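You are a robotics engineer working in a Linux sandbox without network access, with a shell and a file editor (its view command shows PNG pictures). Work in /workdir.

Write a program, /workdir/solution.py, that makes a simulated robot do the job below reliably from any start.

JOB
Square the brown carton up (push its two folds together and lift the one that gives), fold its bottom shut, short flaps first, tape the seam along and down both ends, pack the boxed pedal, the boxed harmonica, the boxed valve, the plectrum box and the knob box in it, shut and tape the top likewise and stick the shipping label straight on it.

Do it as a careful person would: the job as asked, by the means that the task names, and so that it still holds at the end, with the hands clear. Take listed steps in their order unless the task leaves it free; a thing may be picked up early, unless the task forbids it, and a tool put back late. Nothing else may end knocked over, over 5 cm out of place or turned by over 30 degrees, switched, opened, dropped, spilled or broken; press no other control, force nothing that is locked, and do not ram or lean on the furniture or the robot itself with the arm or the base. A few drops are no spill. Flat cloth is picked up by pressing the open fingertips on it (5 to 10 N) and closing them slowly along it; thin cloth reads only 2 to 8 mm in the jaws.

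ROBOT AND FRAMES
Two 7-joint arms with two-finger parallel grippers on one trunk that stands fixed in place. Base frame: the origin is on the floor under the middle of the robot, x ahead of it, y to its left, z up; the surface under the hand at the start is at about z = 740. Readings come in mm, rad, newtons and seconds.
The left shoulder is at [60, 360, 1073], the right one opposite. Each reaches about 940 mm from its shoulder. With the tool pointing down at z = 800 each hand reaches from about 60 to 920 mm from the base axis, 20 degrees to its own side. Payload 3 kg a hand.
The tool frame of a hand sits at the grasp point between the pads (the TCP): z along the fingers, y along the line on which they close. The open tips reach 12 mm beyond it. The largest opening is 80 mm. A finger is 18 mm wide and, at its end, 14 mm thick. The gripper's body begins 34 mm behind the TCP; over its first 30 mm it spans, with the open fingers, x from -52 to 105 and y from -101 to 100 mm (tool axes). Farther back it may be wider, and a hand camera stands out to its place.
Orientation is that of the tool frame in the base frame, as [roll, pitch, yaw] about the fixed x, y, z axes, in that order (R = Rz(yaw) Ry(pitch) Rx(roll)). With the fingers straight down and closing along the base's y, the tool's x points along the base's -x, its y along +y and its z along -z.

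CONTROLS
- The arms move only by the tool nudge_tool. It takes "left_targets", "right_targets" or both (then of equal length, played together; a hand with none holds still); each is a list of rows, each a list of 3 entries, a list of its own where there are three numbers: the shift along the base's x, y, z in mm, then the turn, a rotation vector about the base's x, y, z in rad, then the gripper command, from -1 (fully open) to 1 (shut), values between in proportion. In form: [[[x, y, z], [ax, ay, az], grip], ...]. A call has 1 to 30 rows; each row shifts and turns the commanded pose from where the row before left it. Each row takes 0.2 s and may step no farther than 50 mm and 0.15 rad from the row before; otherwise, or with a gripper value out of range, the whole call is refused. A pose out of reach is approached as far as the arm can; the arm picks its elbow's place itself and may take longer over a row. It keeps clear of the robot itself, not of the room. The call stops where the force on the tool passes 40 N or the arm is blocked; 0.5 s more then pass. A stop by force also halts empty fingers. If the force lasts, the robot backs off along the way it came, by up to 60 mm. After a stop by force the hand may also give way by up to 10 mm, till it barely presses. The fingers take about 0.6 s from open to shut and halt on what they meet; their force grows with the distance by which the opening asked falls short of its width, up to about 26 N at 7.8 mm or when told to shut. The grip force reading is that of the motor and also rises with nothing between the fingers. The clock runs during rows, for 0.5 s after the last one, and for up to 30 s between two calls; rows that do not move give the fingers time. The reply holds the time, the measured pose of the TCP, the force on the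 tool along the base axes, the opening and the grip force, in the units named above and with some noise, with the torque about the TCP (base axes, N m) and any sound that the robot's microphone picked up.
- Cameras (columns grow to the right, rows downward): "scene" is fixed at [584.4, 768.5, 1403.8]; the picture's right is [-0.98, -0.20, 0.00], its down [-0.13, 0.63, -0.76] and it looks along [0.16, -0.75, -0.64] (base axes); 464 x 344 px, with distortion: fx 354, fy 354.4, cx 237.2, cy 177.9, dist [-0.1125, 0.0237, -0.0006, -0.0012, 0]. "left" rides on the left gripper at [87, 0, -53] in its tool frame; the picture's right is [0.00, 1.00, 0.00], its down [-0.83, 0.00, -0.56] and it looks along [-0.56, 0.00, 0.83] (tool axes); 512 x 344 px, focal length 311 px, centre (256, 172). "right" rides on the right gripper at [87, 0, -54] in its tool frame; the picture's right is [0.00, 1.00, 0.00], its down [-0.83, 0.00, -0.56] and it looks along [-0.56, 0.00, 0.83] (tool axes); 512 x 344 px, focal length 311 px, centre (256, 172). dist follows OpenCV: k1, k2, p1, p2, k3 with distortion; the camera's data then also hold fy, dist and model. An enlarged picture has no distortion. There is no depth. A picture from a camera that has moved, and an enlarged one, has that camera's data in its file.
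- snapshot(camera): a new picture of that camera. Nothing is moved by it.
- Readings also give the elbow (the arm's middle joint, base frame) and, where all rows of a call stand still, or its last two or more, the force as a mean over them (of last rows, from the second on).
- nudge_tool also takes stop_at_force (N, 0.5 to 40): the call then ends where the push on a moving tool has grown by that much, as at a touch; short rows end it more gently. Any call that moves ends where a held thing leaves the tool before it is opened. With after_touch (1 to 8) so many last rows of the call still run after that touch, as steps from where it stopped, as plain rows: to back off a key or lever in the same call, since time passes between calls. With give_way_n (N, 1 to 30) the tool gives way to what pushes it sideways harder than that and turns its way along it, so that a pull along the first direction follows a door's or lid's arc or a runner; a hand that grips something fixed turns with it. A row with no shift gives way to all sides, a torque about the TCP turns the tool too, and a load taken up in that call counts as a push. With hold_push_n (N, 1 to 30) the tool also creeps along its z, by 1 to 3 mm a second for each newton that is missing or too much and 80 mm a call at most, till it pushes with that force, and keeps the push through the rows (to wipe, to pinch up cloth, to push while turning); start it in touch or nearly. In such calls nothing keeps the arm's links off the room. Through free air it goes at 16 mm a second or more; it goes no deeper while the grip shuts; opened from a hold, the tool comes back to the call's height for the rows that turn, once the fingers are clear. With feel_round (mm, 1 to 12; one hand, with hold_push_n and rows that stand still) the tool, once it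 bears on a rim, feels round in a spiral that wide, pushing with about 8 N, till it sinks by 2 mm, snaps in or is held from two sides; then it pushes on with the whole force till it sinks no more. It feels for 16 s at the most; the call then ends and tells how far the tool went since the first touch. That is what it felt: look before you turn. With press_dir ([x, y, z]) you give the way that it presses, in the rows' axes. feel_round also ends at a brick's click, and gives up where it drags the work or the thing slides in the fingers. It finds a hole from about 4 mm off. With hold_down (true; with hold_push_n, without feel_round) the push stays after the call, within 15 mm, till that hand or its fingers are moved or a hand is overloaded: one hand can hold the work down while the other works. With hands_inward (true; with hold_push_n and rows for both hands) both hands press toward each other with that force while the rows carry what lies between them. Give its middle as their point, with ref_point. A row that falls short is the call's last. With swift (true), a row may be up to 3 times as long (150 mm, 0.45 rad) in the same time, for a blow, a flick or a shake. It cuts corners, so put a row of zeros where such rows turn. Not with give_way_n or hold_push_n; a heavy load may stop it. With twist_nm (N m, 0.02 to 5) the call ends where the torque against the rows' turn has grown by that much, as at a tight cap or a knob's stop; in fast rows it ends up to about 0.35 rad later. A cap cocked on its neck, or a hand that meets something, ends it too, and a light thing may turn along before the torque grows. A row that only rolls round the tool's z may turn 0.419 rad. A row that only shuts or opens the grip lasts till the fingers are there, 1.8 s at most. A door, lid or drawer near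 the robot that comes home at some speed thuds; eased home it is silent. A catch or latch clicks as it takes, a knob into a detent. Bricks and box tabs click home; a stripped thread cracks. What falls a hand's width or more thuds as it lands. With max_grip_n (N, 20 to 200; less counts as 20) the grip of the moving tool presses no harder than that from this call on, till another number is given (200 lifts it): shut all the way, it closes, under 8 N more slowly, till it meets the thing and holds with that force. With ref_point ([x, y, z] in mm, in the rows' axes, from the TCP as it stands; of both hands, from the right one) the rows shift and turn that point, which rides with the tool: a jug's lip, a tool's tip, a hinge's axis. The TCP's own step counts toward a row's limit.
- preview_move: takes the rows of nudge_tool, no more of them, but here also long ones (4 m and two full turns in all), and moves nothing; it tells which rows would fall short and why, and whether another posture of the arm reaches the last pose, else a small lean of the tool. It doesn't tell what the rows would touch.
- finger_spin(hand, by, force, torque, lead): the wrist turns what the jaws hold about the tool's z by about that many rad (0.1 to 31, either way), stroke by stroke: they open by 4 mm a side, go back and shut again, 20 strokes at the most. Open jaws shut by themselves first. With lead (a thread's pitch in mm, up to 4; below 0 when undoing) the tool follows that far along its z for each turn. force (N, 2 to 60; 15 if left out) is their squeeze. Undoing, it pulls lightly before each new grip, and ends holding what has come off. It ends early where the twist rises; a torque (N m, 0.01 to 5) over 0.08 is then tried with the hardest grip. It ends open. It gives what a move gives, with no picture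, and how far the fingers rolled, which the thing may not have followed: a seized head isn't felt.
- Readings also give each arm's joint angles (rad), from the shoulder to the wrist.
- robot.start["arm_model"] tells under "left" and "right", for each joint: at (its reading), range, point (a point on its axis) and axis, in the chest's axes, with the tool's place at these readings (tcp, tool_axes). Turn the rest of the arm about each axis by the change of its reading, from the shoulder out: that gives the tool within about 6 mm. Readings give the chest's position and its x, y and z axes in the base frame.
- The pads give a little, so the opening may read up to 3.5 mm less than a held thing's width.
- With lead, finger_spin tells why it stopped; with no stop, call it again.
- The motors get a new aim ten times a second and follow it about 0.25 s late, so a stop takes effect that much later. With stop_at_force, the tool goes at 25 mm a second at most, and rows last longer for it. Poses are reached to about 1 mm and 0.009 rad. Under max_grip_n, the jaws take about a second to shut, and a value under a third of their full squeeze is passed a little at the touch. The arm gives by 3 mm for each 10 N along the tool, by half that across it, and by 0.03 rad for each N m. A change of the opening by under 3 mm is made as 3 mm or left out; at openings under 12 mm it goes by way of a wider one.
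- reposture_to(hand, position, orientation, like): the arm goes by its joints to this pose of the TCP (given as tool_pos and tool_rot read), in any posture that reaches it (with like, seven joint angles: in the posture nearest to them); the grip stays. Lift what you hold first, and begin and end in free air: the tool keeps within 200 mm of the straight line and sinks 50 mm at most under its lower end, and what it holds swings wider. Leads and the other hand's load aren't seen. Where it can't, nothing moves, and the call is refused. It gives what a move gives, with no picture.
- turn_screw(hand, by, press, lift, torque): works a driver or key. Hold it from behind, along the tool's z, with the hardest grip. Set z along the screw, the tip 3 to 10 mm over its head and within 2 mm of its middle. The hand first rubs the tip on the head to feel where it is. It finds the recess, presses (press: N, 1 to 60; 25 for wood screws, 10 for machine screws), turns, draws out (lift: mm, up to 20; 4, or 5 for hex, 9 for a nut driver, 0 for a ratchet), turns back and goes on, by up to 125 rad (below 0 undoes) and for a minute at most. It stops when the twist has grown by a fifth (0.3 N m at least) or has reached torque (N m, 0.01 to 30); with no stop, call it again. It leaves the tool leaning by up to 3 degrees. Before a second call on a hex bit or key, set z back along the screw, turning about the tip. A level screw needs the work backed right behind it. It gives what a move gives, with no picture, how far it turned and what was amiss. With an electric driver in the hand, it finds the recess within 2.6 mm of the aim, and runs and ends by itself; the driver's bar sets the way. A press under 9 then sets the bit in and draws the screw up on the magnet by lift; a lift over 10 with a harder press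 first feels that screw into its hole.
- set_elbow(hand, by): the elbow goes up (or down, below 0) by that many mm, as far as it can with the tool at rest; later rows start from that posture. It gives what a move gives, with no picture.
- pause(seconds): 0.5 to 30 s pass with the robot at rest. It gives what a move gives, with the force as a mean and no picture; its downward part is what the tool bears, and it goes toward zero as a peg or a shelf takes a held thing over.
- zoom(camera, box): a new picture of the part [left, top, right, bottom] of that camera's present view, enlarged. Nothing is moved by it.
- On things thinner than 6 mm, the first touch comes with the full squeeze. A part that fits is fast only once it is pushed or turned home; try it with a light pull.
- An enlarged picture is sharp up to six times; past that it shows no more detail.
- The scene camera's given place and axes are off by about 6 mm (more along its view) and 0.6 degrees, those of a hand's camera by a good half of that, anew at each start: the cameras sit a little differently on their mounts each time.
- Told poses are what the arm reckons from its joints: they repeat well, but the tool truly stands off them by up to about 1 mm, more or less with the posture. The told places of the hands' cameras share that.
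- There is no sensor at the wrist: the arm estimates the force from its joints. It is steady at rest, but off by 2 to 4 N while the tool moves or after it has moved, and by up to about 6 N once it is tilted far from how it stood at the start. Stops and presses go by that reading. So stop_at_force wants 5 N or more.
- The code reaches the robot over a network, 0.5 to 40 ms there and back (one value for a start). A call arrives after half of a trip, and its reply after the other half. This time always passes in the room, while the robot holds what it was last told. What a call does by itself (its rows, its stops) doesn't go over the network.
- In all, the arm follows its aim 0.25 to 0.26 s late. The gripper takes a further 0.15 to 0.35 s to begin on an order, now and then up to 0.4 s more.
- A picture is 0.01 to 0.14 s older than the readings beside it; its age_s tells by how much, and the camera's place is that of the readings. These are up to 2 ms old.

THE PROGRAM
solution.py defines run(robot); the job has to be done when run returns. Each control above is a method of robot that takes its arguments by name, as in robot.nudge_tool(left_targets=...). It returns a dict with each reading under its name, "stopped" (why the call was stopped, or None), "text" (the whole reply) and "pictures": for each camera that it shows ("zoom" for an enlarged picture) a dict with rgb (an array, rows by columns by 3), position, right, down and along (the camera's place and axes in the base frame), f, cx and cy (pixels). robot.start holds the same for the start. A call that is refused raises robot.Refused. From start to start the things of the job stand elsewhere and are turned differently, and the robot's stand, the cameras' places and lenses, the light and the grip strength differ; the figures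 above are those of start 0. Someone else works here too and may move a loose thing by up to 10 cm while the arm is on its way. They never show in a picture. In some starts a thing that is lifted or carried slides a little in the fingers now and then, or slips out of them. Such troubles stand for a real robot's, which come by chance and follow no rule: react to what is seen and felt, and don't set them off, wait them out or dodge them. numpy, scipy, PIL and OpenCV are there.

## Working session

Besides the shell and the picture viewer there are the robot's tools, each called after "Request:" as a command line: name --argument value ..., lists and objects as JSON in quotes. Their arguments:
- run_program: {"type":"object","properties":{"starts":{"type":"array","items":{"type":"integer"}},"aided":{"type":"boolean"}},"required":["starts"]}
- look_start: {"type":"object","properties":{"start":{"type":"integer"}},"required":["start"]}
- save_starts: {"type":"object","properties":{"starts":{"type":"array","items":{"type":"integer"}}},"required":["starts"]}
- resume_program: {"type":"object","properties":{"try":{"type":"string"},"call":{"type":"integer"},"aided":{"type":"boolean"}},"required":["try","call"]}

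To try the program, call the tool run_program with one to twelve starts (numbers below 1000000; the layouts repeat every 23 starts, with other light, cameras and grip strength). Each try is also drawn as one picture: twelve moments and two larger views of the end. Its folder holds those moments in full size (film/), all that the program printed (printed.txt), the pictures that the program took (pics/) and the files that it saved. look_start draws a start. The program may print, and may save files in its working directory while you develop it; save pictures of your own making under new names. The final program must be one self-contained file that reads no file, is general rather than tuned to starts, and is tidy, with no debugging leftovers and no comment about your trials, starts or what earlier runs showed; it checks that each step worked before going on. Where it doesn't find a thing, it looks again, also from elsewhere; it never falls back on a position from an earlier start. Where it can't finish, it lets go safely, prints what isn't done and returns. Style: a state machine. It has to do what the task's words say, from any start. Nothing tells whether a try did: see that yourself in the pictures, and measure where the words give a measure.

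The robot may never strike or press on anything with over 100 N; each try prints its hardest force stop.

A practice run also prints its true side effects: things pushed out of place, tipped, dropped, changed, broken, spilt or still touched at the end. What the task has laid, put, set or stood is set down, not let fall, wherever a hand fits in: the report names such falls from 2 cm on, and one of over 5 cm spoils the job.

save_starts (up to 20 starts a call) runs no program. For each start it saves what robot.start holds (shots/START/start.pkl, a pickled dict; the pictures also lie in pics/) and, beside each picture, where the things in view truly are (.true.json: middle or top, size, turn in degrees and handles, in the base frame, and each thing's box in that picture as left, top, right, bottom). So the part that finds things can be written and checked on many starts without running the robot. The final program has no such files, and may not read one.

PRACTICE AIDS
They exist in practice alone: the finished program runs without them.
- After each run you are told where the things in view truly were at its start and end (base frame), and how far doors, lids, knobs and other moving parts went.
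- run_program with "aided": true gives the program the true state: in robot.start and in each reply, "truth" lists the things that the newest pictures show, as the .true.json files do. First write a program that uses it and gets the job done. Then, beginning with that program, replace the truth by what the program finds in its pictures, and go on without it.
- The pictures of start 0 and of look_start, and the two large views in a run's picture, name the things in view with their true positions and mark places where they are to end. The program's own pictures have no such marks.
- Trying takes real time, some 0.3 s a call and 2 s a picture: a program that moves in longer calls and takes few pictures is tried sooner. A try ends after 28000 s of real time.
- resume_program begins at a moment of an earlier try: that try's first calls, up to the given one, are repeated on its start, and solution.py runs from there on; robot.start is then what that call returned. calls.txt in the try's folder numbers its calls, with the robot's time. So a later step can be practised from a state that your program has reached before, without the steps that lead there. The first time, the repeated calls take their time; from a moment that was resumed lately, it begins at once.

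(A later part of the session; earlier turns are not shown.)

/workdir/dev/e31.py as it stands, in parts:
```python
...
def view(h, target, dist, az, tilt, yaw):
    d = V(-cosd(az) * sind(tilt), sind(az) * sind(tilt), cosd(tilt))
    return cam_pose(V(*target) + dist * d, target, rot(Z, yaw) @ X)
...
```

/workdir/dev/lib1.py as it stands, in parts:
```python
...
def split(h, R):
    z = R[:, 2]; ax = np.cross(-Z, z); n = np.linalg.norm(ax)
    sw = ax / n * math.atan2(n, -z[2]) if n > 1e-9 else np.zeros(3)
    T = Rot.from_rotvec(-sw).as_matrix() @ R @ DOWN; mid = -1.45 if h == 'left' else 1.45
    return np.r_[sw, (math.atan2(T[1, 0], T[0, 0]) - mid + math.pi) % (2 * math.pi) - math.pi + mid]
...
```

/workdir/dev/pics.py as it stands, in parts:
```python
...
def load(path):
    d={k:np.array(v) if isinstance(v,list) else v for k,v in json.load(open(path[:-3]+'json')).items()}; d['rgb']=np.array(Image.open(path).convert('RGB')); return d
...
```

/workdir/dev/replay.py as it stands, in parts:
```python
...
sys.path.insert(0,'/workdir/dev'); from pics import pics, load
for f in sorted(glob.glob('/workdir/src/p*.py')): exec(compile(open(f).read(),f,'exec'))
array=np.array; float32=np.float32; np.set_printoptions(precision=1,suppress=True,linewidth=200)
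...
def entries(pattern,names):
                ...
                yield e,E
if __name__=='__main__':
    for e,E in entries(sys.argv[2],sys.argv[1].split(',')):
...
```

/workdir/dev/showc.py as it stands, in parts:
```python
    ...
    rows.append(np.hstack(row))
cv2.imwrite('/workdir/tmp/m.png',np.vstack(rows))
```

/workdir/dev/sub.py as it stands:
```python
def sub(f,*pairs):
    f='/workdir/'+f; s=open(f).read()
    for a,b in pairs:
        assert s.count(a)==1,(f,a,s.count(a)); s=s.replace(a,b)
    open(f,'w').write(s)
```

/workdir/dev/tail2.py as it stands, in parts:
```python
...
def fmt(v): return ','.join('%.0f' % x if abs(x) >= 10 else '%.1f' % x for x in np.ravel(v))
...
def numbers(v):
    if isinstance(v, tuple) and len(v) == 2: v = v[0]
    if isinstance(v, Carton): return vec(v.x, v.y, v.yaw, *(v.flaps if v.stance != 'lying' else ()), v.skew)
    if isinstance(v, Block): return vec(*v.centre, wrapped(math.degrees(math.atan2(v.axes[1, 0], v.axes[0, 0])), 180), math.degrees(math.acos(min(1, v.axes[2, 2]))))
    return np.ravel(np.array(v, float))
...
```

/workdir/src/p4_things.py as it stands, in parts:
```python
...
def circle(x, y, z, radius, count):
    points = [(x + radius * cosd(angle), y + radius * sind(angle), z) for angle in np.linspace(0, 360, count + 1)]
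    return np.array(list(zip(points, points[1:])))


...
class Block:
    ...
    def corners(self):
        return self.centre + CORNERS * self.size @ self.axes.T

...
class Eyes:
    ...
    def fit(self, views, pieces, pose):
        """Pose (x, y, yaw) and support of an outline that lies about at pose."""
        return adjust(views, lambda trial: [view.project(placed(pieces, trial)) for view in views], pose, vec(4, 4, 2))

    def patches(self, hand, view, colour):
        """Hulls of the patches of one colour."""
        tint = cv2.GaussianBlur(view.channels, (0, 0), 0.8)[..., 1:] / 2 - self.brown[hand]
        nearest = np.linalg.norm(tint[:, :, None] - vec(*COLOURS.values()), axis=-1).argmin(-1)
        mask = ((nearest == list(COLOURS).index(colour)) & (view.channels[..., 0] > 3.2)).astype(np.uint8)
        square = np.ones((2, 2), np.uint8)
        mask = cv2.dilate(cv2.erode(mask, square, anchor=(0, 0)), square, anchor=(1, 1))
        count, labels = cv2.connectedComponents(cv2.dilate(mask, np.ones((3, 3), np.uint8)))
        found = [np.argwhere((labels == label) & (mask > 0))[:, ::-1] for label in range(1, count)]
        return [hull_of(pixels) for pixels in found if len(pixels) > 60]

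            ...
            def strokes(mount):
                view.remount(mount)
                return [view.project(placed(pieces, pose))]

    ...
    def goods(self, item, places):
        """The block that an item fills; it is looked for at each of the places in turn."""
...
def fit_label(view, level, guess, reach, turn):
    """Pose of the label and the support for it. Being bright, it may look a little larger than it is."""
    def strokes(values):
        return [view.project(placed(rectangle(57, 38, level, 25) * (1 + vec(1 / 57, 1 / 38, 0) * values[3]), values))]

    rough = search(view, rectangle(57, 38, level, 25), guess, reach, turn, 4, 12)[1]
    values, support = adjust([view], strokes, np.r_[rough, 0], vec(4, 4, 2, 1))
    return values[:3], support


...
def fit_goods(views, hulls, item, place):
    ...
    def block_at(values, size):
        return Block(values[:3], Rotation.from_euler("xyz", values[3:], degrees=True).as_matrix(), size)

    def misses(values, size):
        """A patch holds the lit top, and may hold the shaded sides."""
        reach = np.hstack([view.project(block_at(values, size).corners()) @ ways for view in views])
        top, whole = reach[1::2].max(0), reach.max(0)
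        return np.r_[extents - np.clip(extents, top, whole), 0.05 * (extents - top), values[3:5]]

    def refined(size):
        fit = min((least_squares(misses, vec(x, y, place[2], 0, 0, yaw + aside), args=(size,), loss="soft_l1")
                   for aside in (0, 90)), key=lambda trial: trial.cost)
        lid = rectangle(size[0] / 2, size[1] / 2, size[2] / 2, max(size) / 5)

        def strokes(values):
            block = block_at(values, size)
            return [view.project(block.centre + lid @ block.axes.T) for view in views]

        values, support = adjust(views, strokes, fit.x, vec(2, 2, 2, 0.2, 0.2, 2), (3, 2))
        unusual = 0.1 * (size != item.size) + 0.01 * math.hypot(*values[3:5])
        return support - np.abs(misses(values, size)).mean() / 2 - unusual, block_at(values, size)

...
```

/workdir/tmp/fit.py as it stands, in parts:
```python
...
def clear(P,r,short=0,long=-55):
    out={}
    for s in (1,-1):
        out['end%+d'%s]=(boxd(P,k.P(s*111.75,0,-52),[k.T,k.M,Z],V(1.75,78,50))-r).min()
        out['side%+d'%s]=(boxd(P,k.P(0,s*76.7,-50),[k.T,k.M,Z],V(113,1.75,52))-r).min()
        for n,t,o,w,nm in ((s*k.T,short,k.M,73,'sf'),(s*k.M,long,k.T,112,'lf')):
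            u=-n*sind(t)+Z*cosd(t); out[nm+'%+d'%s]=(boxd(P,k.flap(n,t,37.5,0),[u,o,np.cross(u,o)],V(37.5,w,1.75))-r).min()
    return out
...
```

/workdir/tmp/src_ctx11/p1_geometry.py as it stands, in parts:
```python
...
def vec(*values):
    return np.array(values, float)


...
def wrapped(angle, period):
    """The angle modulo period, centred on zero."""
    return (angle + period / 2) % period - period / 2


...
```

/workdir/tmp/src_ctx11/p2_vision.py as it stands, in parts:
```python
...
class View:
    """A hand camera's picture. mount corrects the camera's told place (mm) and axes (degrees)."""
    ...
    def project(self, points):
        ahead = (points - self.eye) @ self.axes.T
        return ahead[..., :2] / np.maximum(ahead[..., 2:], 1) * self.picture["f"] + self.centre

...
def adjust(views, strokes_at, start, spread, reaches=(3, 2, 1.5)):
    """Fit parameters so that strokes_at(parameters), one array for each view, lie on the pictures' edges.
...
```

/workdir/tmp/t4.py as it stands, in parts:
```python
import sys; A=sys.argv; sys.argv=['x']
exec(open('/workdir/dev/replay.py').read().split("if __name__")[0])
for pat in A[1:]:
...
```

```bash
cd /workdir && cat > dev/showg.py <<'E'
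"""showg.py run call ... : goods fit (green), truth (red), hull (white) -> tmp/m.png"""
import sys; A=sys.argv; sys.argv=['x']
exec(open('/workdir/dev/replay.py').read().split("if __name__")[0])
rows=[]
for run,call in zip(A[1::2],A[2::2]):
  for e,E in entries(run,['goods']):
    if e['call']!=int(call): continue
    F=list(E.files)
    try: b=E.goods(*e['args'])
    except Exception as x: b=None
    print(run,call,b and fmt(numbers(b)),b and b.size,fmt(numbers(e['truth'])),E.mount['left'].round(1)); row=[]
    for f in F[:2]:
        v=View(load(f),E.mount['left']); c=v.project(e['truth'].centre); k=3
        M=np.float32([[k,0,165-k*c[0]],[0,k,130-k*c[1]]]); im=cv2.warpAffine(v.picture['rgb'][...,::-1].copy(),M,(330,260),flags=cv2.INTER_CUBIC)
        to=lambda p:(np.reshape(p,(-1,2))*k+M[:,2]).round().astype(np.int32)
        for h in E.patches('left',v,e['args'][0].colour): cv2.polylines(im,[to(h)],True,(255,255,255))
        for B,col in((b,(0,255,0)),(e['truth'],(0,0,255))):
            if B:
                for p in to(v.project(B.corners())): cv2.circle(im,tuple(map(int,p)),2,col,-1)
        row.append(im)
    rows.append(np.hstack(row))
if len(rows)%2: rows.append(rows[0]*0)
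cv2.imwrite('/workdir/tmp/m.png',np.vstack([np.hstack(rows[i:i+2]) for i in range(0,len(rows),2)]))
E
python3 dev/showg.py 068_start17 443 068_start17 411 068_start17 478 068_start3 483 068_start20 496 068_start3 501
```

```text
068_start17 443 676,270,746,-89,0.5 (72, 26, 26) 674,273,759,-89,0.0 [ 3.5 -2.9 -7.1  0.3 -0.  -0. ]
068_start17 411 746,273,751,-90,0.7 (105, 30, 22) 744,273,757,-89,0.0 [ 3.5 -2.9 -7.1  0.3 -0.  -0. ]
068_start17 478 606,315,750,-89,7.7 (42, 36, 20) 604,314,756,-89,0.0 [ 3.5 -2.9 -7.1  0.3 -0.  -0. ]
068_start3 483 None None 648,-6.0,793,85,0.0 [ 0.4 -0.9  2.7  0.1 -0.1 -0. ]
068_start20 496 None None 662,-40,815,83,12 [0.4 2.3 3.7 0.2 0.1 0. ]
068_start3 501 606,337,750,90,0.9 (42, 36, 20) 605,337,756,-90,0.0 [ 0.4 -0.9  2.7  0.1 -0.1 -0. ]
```

View /workdir/tmp/m.png

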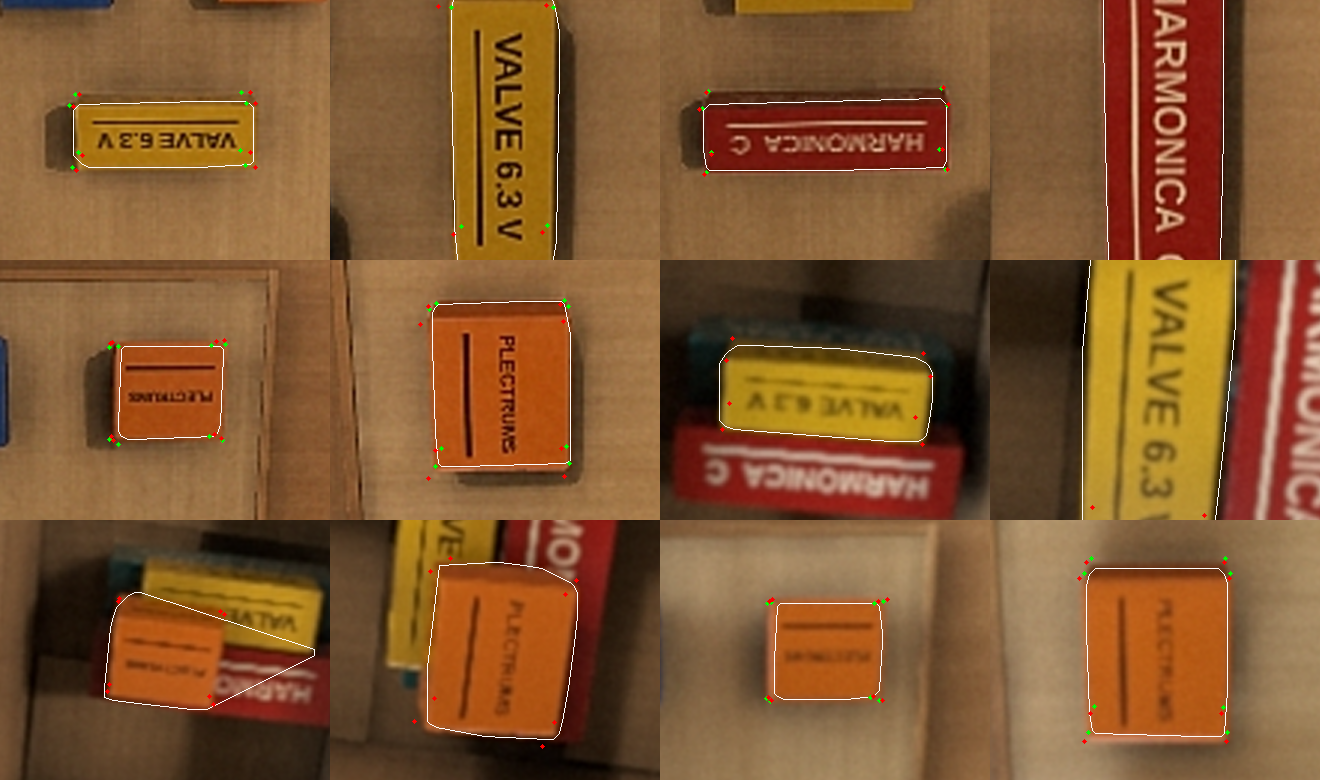

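```bash
cd /workdir && python3 - <<'E'
exec(open('dev/sub.py').read())
sub('src/p4_things.py',
('''        square = np.ones((2, 2), np.uint8)
        mask = cv2.dilate(cv2.erode(mask, square, anchor=(0, 0)), square, anchor=(1, 1))
''','''        thin = 3 if colour == "orange" else 2       # red beside yellow blurs into a line of orange
        square = np.ones((thin, thin), np.uint8)
        mask = cv2.dilate(cv2.erode(mask, square, anchor=(0, 0)), square, anchor=(thin - 1, thin - 1))
'''))
E
cat > tmp/t5.py <<'E'
import sys; A=sys.argv; sys.argv=['x']
s=open('/workdir/dev/replay.py').read().split("if __name__")[0]
s=s.replace("exec(compile(open(f).read(),f,'exec'))","exec(compile(open(f).read().replace('    return block if score > 0.1','    SC.append(score)\\n    return block if score > 0.1'),f,'exec'))")
SC=[]; exec(s)
for pat in A[1:]:
  for e,E in entries(pat,['goods']):
    SC.clear()
    try: b=E.goods(*e['args']); err=numbers(b)-numbers(e['truth']); err[3]=wrapped(err[3],180)
    except (Out,Setback): b=None
    except TypeError: continue
    if b is None or len(SC)>1 or SC[0]<.35 or np.abs(err[:4]).max()>6: print(e['run'][2:],e['call'],e['args'][0].colour,np.round(SC,2).tolist(),b and fmt(err),b and b.size!=e['args'][0].size,flush=True)
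E
python3 tmp/t5.py '068_start1*' > tmp/o3.txt 2>&1 & python3 tmp/t5.py '068_start[2-9]*' > tmp/o4.txt 2>&1; wait; cat tmp/o3.txt tmp/o4.txt
```

```text
8_start17 411 red [0.87] 2.2,-0.1,-6.3,-0.8,0.7 False
8_start17 443 yellow [0.41] 2.1,-3.0,-13,-0.4,0.5 False
8_start17 498 orange [0.22] 2.7,-0.1,-5.9,1.4,-7.8 False
8_start18 407 red [-0.04, -1.66, 0.69] -0.2,-0.6,-2.7,0.4,4.5 False
8_start20 464 yellow [0.14] -0.1,1.7,5.7,0.0,0.7 False
8_start20 539 blue [0.01, 0.68] -0.2,-1.0,-0.7,0.4,1.1 False
8_start20 565 blue [0.31] -0.1,1.2,4.2,1.7,-8.3 False
8_start3 448 red [0.24] 0.5,0.6,-2.6,-0.8,0.6 False
8_start3 483 yellow [-0.03, -0.1] None None
8_start3 501 orange [0.46] 0.7,-0.3,-6.3,-0.0,0.9 False
8_start3 521 orange [0.23] 1.2,-0.4,0.5,-2.5,-6.4 False
8_start3 559 blue [0.28] 0.2,-0.6,0.0,1.8,-5.0 False
8_start5 459 yellow [0.31] 0.4,0.6,3.6,1.1,0.8 False
8_start5 523 blue [0.18] 1.3,-0.3,1.8,0.1,-5.4 False
8_start8 450 orange [0.08, 0.46] -0.2,-0.0,0.3,0.9,3.7 False
8_start8 482 orange [0.31] 1.4,-0.5,4.8,-1.2,-11 False
8_start8 494 blue [0.15] 1.1,1.4,5.9,-0.3,0.8 False
```

```bash
cd /workdir && cat > tmp/t5.py <<'E'
import sys; A=sys.argv; sys.argv=['x']
s=open('/workdir/dev/replay.py').read().split("if __name__")[0]
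s=s.replace("exec(compile(open(f).read(),f,'exec'))","exec(compile(open(f).read().replace('    return block if score > ','    SC.append(score)\\n    return block if score > '),f,'exec'))")
SC=[]; exec(s); R=[]
for pat in A[1:]:
  for e,E in entries(pat,['goods']):
    SC.clear()
    try: b=E.goods(*e['args']); err=numbers(b)-numbers(e['truth']); err[3]=wrapped(err[3],180); R.append(err)
    except (Out,Setback): b=None
    except TypeError: continue
    if b is None or len(SC)>1 or SC[0]<.35 or np.abs(err[:4]).max()>6: print(e['run'][2:],e['call'],e['args'][0].colour,np.round(SC,2).tolist(),b and fmt(err),b and b.size!=e['args'][0].size,flush=True)
print(len(R),'mean',np.mean(R,0),'sd',np.std(R,0))
E
python3 tmp/t5.py '068_start1*' > tmp/o3.txt 2>&1 & python3 tmp/t5.py '068_start[2-9]*' > tmp/o4.txt 2>&1; wait; tail -qn1 tmp/o3.txt tmp/o4.txt; python3 - <<'E'
exec(open('dev/sub.py').read())
sub('src/p4_things.py',
('''        return Block(values[:3], Rotation.from_euler("xyz", values[3:], degrees=True).as_matrix(), size)''',
'''        return Block(values[:3], Rotation.from_euler("xyz", values[3:6], degrees=True).as_matrix(), size)'''),
('''        """A patch holds the lit top, and may hold the shaded sides."""
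        reach = np.hstack([view.project(block_at(values, size).corners()) @ ways for view in views])
        top, whole = reach[1::2].max(0), reach.max(0)
        return np.r_[extents - np.clip(extents, top, whole), 0.05 * (extents - top), values[3:5]]
''','''        """A patch holds the lit top and may hold the shaded sides; blur swells it by the last of the values."""
        reach = np.hstack([view.project(block_at(values, size).corners()) @ ways for view in views]) + values[6]
        top, whole = reach[1::2].max(0), reach.max(0)
        return np.r_[extents - np.clip(extents, top, whole), 0.05 * (extents - top), values[3:5], values[6]]
'''),
('''vec(x, y, place[2], 0, 0, yaw + aside)''','''vec(x, y, place[2], 0, 0, yaw + aside, 0)'''),
('''        def strokes(values):
            block = block_at(values, size)
            return [view.project(block.centre + lid @ block.axes.T) for view in views]

        values, support = adjust(views, strokes, fit.x, vec(2, 2, 2, 0.2, 0.2, 2), (3, 2))
''','''        def strokes(values):
            block, swollen = block_at(values, size), lid * (1 + values[6] * vec(2, 2, 0) / size)
            return [view.project(block.centre + swollen @ block.axes.T) for view in views]

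        values, support = adjust(views, strokes, np.r_[fit.x[:6], 0], vec(2, 2, 2, 0.2, 0.2, 2, 0.7), (3, 2))
        values[6] = fit.x[6]
'''))
E
python3 tmp/t5.py '068_start1*' > tmp/o3.txt 2>&1 & python3 tmp/t5.py '068_start[2-9]*' > tmp/o4.txt 2>&1; wait; cat tmp/o3.txt tmp/o4.txt
```

```text
41 mean [ 0.2  0.  -2.3  0.   0. ] sd [1.2 1.3 2.8 0.5 4.5]
61 mean [ 0.4  0.1 -0.6  0.2 -0.2] sd [0.6 0.9 2.9 0.7 3.1]
8_start17 399 teal [0.89] 1.8,-0.1,-7.8,-0.2,1.4 False
8_start17 411 red [0.86] 2.3,-0.1,-7.0,-0.9,0.8 False
8_start17 431 red [0.75] 1.4,-0.9,-8.5,-0.1,0.5 False
8_start17 443 yellow [0.3] 2.5,-2.4,-15,-1.1,0.7 False
8_start17 466 yellow [0.6] 1.8,-0.3,-7.8,-0.9,0.6 False
8_start17 498 orange [0.26] 2.9,0.5,-13,0.2,-12 False
8_start18 407 red [-0.1, -1.6, 0.74] -0.2,-0.7,-2.8,0.4,4.5 False
8_start18 442 yellow [0.6] -0.6,-2.9,-6.8,0.2,0.2 False
41 mean [ 0.3 -0.  -2.9  0.1 -0.8] sd [1.2 1.3 3.7 0.5 3.8]
8_start20 539 blue [0.33] 0.3,0.2,1.4,-0.7,16 False
8_start3 448 red [0.61] 0.9,-1.1,-6.1,-0.2,0.7 False
8_start3 483 yellow [0.13] 2.2,-0.9,-2.8,1.0,8.8 False
8_start8 450 orange [0.35] -0.3,0.6,3.1,-1.1,0.8 False
8_start8 482 orange [0.43] 1.0,-0.2,6.2,-0.3,-11 False
8_start8 494 blue [0.47] 0.4,2.0,11,0.3,1.2 False
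62 mean [ 0.5  0.  -0.7  0.2  0. ] sd [0.7 0.8 3.  0.7 3.9]
```

```bash
cd /workdir; wc -l src/*; cat src/p1*.py src/p2*.py
```

```text
   70 src/p1_geometry.py
  117 src/p2_vision.py
  197 src/p3_arms.py
  499 src/p4_things.py
  792 src/p5_job.py
 1675 total
"""Erect, tape, pack and label a carton with two arms.

Lengths are in mm and angles in degrees, in the robot's base frame, unless a name says otherwise.
"""
import contextlib
import functools
import itertools
import math
from collections import Counter
from dataclasses import dataclass, replace

import cv2
import numpy as np
from scipy.optimize import least_squares
from scipy.spatial.transform import Rotation


class Setback(Exception):
    """A step did not have the effect that it should have had."""


class Dropped(Setback):
    """The thing in the hand has slipped out of it."""


# ---------------------------------------------------------------------------- geometry

X, Y, Z = np.eye(3)
DOWN = np.diag([-1.0, 1.0, -1.0])       # tool pointing down, its camera toward the robot
SIDE = {"left": 1, "right": -1}
TABLE = 740.0


def vec(*values):
    return np.array(values, float)


def unit(v):
    return v / np.linalg.norm(v, axis=-1, keepdims=True)


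def sind(angle):
    return math.sin(math.radians(angle))


def cosd(angle):
    return math.cos(math.radians(angle))


def rot(axis, angle):
    return Rotation.from_rotvec(unit(axis) * math.radians(angle)).as_matrix()


def frame(z, x):
    """The orientation with this z axis whose x axis comes nearest to x."""
    z = unit(z)
    y = unit(np.cross(z, x))
    return np.column_stack([np.cross(y, z), y, z])


def wrapped(angle, period):
    """The angle modulo period, centred on zero."""
    return (angle + period / 2) % period - period / 2


def placed(points, pose):
    """Points given in a thing's own frame, with the thing at pose (x, y, yaw)."""
    return points @ rot(Z, pose[2]).T + vec(pose[0], pose[1], 0)


# ---------------------------------------------------------------------------- pictures

class View:
    """A hand camera's picture. mount corrects the camera's told place (mm) and axes (degrees)."""

    def __init__(self, picture, mount):
        self.picture = picture
        self.remount(mount)
        self.log = np.log(picture["rgb"].astype(np.float32) + 10)
        red, green, blue = cv2.split(self.log)
        self.channels = cv2.merge([(red + green + blue) / 3, 2 * (red - green), 2 * (green - blue)])
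        self.clear = np.zeros(red.shape, np.float32)       # what the open fingers leave free
        self.clear[3:-3, 3:-3] = 1
        self.clear[int(picture["cy"]) + 90:, np.abs(np.arange(red.shape[1]) - picture["cx"]) > 108] = 0
        self.slopes = {}

    def remount(self, mount):
        told = np.array([self.picture[axis] for axis in ("right", "down", "along")])
        self.eye = self.picture["position"] + mount[:3] @ told
        self.axes = Rotation.from_rotvec(mount[3:], degrees=True).as_matrix() @ told
        self.centre = vec(self.picture["cx"], self.picture["cy"]) - 0.5

    def project(self, points):
        ahead = (points - self.eye) @ self.axes.T
        return ahead[..., :2] / np.maximum(ahead[..., 2:], 1) * self.picture["f"] + self.centre

    def on_level(self, pixels, z):
        """Where the rays through these pixels meet the height z."""
        rays = (pixels - self.centre) / self.picture["f"] @ self.axes[:2] + self.axes[2]
        return self.eye + rays * (z - self.eye[2]) / rays[..., 2:]

    def sample(self, image, pixels):
        flat = pixels.reshape(-1, 2).astype(np.float32)
        grid = np.pad(flat, ((0, -len(flat) % 256), (0, 0))).reshape(-1, 256, 2)
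        values = cv2.remap(image, grid, None, cv2.INTER_LINEAR).reshape(grid.size // 2, -1)
        return values[:len(flat)].reshape(pixels.shape[:-1] + image.shape[2:])

    def shows(self, pixels):
        return self.sample(self.clear, pixels) > 0.9

    def contrast(self, strokes, blur, samples=8):
        """How strong an edge runs along each stroke (a pair of pixels)."""
        if blur not in self.slopes:
            smooth = cv2.GaussianBlur(self.channels, (0, 0), blur)
            self.slopes[blur] = [slope * self.clear[..., None] * blur for slope in np.gradient(smooth, axis=(1, 0))]
        start, end = strokes[..., :1, :], strokes[..., 1:, :]
        pixels = start + (end - start) * ((np.arange(samples) + 0.5) / samples)[:, None]
        across = normals(strokes)
        step = sum(self.sample(slope, pixels).mean(-2) * across[..., i:i + 1]
                   for i, slope in enumerate(self.slopes[blur]))
        return np.linalg.norm(step, axis=-1)


def normals(strokes):
    along = strokes[..., 1, :] - strokes[..., 0, :]
    return unit(np.stack([-along[..., 1], along[..., 0]], -1) + 1e-9)


def cut_up(edges, length):
    """Edges (pairs of points) cut into pieces of about this length."""
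    pieces = []
    for start, end in edges:
        marks = np.linspace(start, end, max(1, round(math.dist(start, end) / length)) + 1)
        pieces += zip(marks, marks[1:])
    return np.array(pieces).reshape(-1, 2, 3)


def search(view, pieces, guess, reach, turn, step=3.0, tries=6):
    """Score and pose (x, y, yaw), within reach and turn of the guess, at which the pieces lie best on edges."""
    radius = np.linalg.norm(pieces[..., :2], axis=-1).max()
    scale = view.picture["f"] / np.linalg.norm(placed(pieces.mean((0, 1)), guess) - view.eye)
    blur = round(max(1.0, 0.5 * step * scale), 1)
    offsets = np.arange(-round(reach / step), round(reach / step) + 1) * step
    shifts = np.array([(guess[0] + x, guess[1] + y, 0) for x in offsets for y in offsets])
    found = []
    for yaw in guess[2] + np.linspace(-turn, turn, 2 * math.ceil(math.radians(turn) * radius / step / 1.4) + 1):
        strokes = view.project(placed(pieces, (0, 0, yaw)) + shifts[:, None, None])
        scores = np.log(view.contrast(strokes, blur, 3 if step > 3 else 6) + 0.008).mean(-1)
        for _ in range(2):
            best = scores.argmax()
            found.append((scores[best], vec(*shifts[best, :2], yaw)))
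            scores[np.linalg.norm(shifts - shifts[best], axis=1) < 3 * step] = -np.inf
    found.sort(key=lambda entry: -entry[0])
    if step <= 1.5:
        return found[0]
    finer = math.degrees(1.5 * step / radius)
    return max((search(view, pieces, pose, step, finer, step / 2, 1) for _, pose in found[:tries]),
               key=lambda entry: entry[0])


def adjust(views, strokes_at, start, spread, reaches=(3, 2, 1.5)):
    """Fit parameters so that strokes_at(parameters), one array for each view, lie on the pictures' edges.

    spread is how far each parameter may be expected to be from start. Returns the parameters and the
    share of the strokes that found an edge.
    """
    values = start
    for reach in reaches:
        shifts = np.linspace(-reach, reach, int(8 * reach) + 1)
        strokes = strokes_at(values)
        strength = np.hstack([view.contrast(own + shifts[:, None, None, None] * normals(own)[:, None], 0.9)
                              for view, own in zip(views, strokes)])
        shown = np.hstack([view.shows(own).all(-1) for view, own in zip(views, strokes)])
        peak = strength.argmax(0)
        found = shown & (peak > 0) & (peak < len(shifts) - 1) & (strength.max(0) > 0.012)
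        across = normals(np.vstack(strokes))
        edge = np.vstack(strokes).mean(1) + shifts[peak, None] * across
        weight = found * np.sqrt(np.minimum(strength.max(0) / 0.06, 1))

        def misses(trial):
            return ((np.vstack(strokes_at(trial)).mean(1) - edge) * across).sum(1)

        values = least_squares(lambda trial: np.r_[weight * misses(trial), 0.3 * (trial - start) / spread],
                               values, loss="soft_l1", f_scale=0.4, x_scale=spread).x
    return values, (found & (np.abs(misses(values)) < 1)).sum() / max(shown.sum(), len(shown) / 2)
```

```bash
cd /workdir; cat src/p3*.py
```

```text
# ---------------------------------------------------------------------------- arms

# Points on the outside of a gripper's body, its camera and its wrist, in the tool's frame.
HAND = vec(*itertools.product((-20, 20), (-101, 101), (-34, -56, -78, -100)),
           *itertools.product((72, 105), (-20, 20), (-52, -86)),
           *itertools.product((-52,), (-17, 17), (-48, -86, -110, -135, -160)))


@dataclass(frozen=True)
class Aim:
    """A place, an orientation and an opening for a hand; None leaves it as it is."""
    at: np.ndarray = None
    axes: np.ndarray = None
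    opening: float = None

    def moved(self, shift):
        return replace(self, at=self.at + shift)

    def backed(self, distance):
        return self.moved(-distance * self.axes[:, 2])


def shoulder(hand):
    return vec(60, 360 * SIDE[hand], 1073)


def in_reach(hand, aim, limit=692):
    flange = shoulder(hand) - aim.backed(207).at
    along = flange @ aim.axes[:, 2]
    return math.hypot(along, math.sqrt(flange @ flange - along ** 2) - 88) < limit


def leaned(hand, aim):
    """The aim, with the wrist leaned toward the shoulder as far as is needed to reach it."""
    axis = np.cross(aim.at - shoulder(hand), Z)
    for angle in range(40):
        trial = replace(aim, axes=rot(axis, angle) @ aim.axes)
        if in_reach(hand, trial):
            break
    return trial


def turning(hand, start, end, count):
    """The turns that lead from one orientation to another in count steps, round the way that the wrist can go."""
    def swing_and_twist(axes):
        axis = np.cross(-Z, axes[:, 2])
        swing = unit(axis + 1e-12) * math.atan2(np.linalg.norm(axis), -axes[2, 2])
        rest = Rotation.from_rotvec(-swing).as_matrix() @ axes @ DOWN
        middle = -1.45 * SIDE[hand]
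        return np.r_[swing, middle + wrapped(math.atan2(rest[1, 0], rest[0, 0]) - middle, 2 * math.pi)]

    direct = Rotation.from_matrix(end @ start.T)
    if direct.magnitude() < (0.5 if max(start[2, 2], end[2, 2]) < -0.4 else 2.3):
        return Rotation.from_rotvec(np.outer(np.linspace(0, 1, count + 1), direct.as_rotvec()))
    path = np.linspace(swing_and_twist(start), swing_and_twist(end), count + 1)
    turns = Rotation.from_rotvec(path[:, :3]) * Rotation.from_rotvec(np.outer(path[:, 3], Z))
    return turns * turns[0].inv()


def both(aim_for):
    """A stage for both hands from a function of the hand and its side."""
    return {hand: aim_for(hand, side) for hand, side in SIDE.items()}


class Arms:
    """Moves the hands through aims and keeps track of what they were last told."""

    def __init__(self, robot):
        self.robot = robot
        self.reply = robot.start
        self.aim = {hand: self.pose(hand) for hand in SIDE}
        self.heard = ""

    def pose(self, hand):
        axes = Rotation.from_euler("xyz", self.reply[hand + "_tool_rot"]).as_matrix()
        return Aim(vec(*self.reply[hand + "_tool_pos"]), axes, self.reply[hand + "_opening"])

    def force(self, hand):
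        return vec(*self.reply[hand + "_force"])

    def resync(self, hand):
        self.aim[hand] = replace(self.pose(hand), opening=self.aim[hand].opening)

    def settle(self, hand):
        """Let a hand come to rest in free air, and take out what its aim has drifted from where it is."""
        self.move(hand, Aim(), wait=2)
        if math.dist(self.pose(hand).at, self.aim[hand].at) > 1.5:
            self.resync(hand)

    def rows(self, stages, step, turn):
        """The rows of nudge_tool that lead through the stages, by hand."""
        rows = {hand: [] for stage in stages for hand in stage}
        for stage in stages:
            legs, count = {}, 1
            for hand in rows:
                start = self.aim[hand]
                asked = {name: value for name, value in vars(stage.get(hand, start)).items() if value is not None}
                self.aim[hand] = end = replace(start, **asked)
                legs[hand] = start, end
                path = turning(hand, start.axes, end.axes, 12)
                swing = 12.2 * math.degrees((path[1:] * path[:-1].inv()).magnitude().max())
                count = max(count, math.ceil(math.dist(start.at, end.at) / step), math.ceil(swing / turn))
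            for hand, (start, end) in legs.items():
                path = turning(hand, start.axes, end.axes, count)
                grip = float(np.clip(1 - end.opening / 40, -1, 1))
                rows[hand] += [[((end.at - start.at) / count).tolist(), spin.tolist(), grip]
                               for spin in (path[1:] * path[:-1].inv()).as_rotvec()]
        return rows

    def go(self, *stages, step=45, turn=8, wait=0, strict=True, **options):
        """Go through the stages ({hand: Aim}), step mm and turn degrees a row, then stand for wait rows.

        Returns whether a touch that was asked for ended the move.
        """
        due = {hand: aim.at for hand, aim in self.aim.items()}
        rows = self.rows(list(stages) + [{}] * wait, step, turn)
        for first in range(0, max(map(len, rows.values())), 30):
            batch = {hand: own[first:first + 30] for hand, own in rows.items()}
            self.reply = self.robot.nudge_tool(**{hand + "_targets": batch[hand] for hand in rows}, **options)
            self.heard += "".join(line for line in self.reply["text"].splitlines() if "heard" in line)
            stopped = self.reply["stopped"] or ""
            due = {hand: due[hand] + np.sum([row[0] for row in batch[hand]], axis=0) for hand in rows}
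            short = [] if stopped or "hold_push_n" in options else self.short_of(due)
            if stopped or short:
                break
        touched = "as was asked" in stopped
        for hand in rows:
            if stopped or short or "hold_push_n" in options:
                self.resync(hand)
        if strict and "left the tool" in stopped:
            raise Dropped(stopped)
        if strict and not touched and (stopped or short):
            raise Setback(stopped or f"the {short[0]} hand did not get to its aim")
        return touched

    def short_of(self, due):
        """The hands that are not at these places, even when given time to get there."""
        def short():
            return [hand for hand, at in due.items()
                    if math.dist(self.pose(hand).at, at) > 8 + 0.8 * np.linalg.norm(self.force(hand))]

        if short():
            self.pause(1)
        return short()

    def move(self, hand, *aims, **options):
        return self.go(*({hand: aim} for aim in aims), **options)

    def shift(self, hand, by, **options):
        return self.move(hand, self.aim[hand].moved(by), **options)

    def touch_down(self, hand, aim, force=6):
        """Go slowly toward an aim, and ease off if something is met on the way; returns whether it was."""
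        touched = self.move(hand, aim, step=3, stop_at_force=force)
        if touched:
            self.shift(hand, 1.5 * Z)
        return touched

    def grip(self, hand, opening):
        """Open or shut the fingers; returns the opening that they came to."""
        self.move(hand, Aim(opening=opening), wait=5)
        return self.pose(hand).opening

    def pause(self, seconds):
        self.reply = self.robot.pause(seconds=seconds)

    def hold_down(self, hand, force, **options):
        self.move(hand, Aim(), wait=5, hold_push_n=force, hold_down=True, **options)

    def lift_off(self, hand, height=45):
        self.shift(hand, height * Z, step=10, strict=False)
        self.resync(hand)

    def park(self, *hands):
        """Raise the hands, bring them to their own sides, and give the arms their usual posture."""
        def raised(hand, aim):
            return leaned(hand, aim.moved(max(0, 1000 - aim.at[2]) * Z))

        rest = both(lambda hand, side: Aim(vec(500, 420 * side, 1080), DOWN, 80))
        away = [hand for hand in hands or SIDE if math.dist(self.aim[hand].at, rest[hand].at) > 10]
        if away:
            self.go({hand: raised(hand, self.aim[hand]) for hand in away}, {hand: rest[hand] for hand in away},
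                    strict=False)
        usual = vec(0, -0.33, 0, 2.4, 0, 1.07, 0)
        for hand in away:
            if np.abs(self.reply[hand + "_joint angles"] - usual).max() > 0.45:
                self.reposture(hand, rest[hand], usual)
            elif math.dist(self.pose(hand).at, rest[hand].at) > 2:
                self.settle(hand)

    def reposture(self, hand, aim, joints):
        """Go to an aim through free air, in the posture nearest to these joint angles."""
        self.reply = self.robot.reposture_to(hand=hand, position=aim.at.tolist(), like=joints.tolist(),
                                             orientation=Rotation.from_matrix(aim.axes).as_euler("xyz").tolist())
        self.resync(hand)
```

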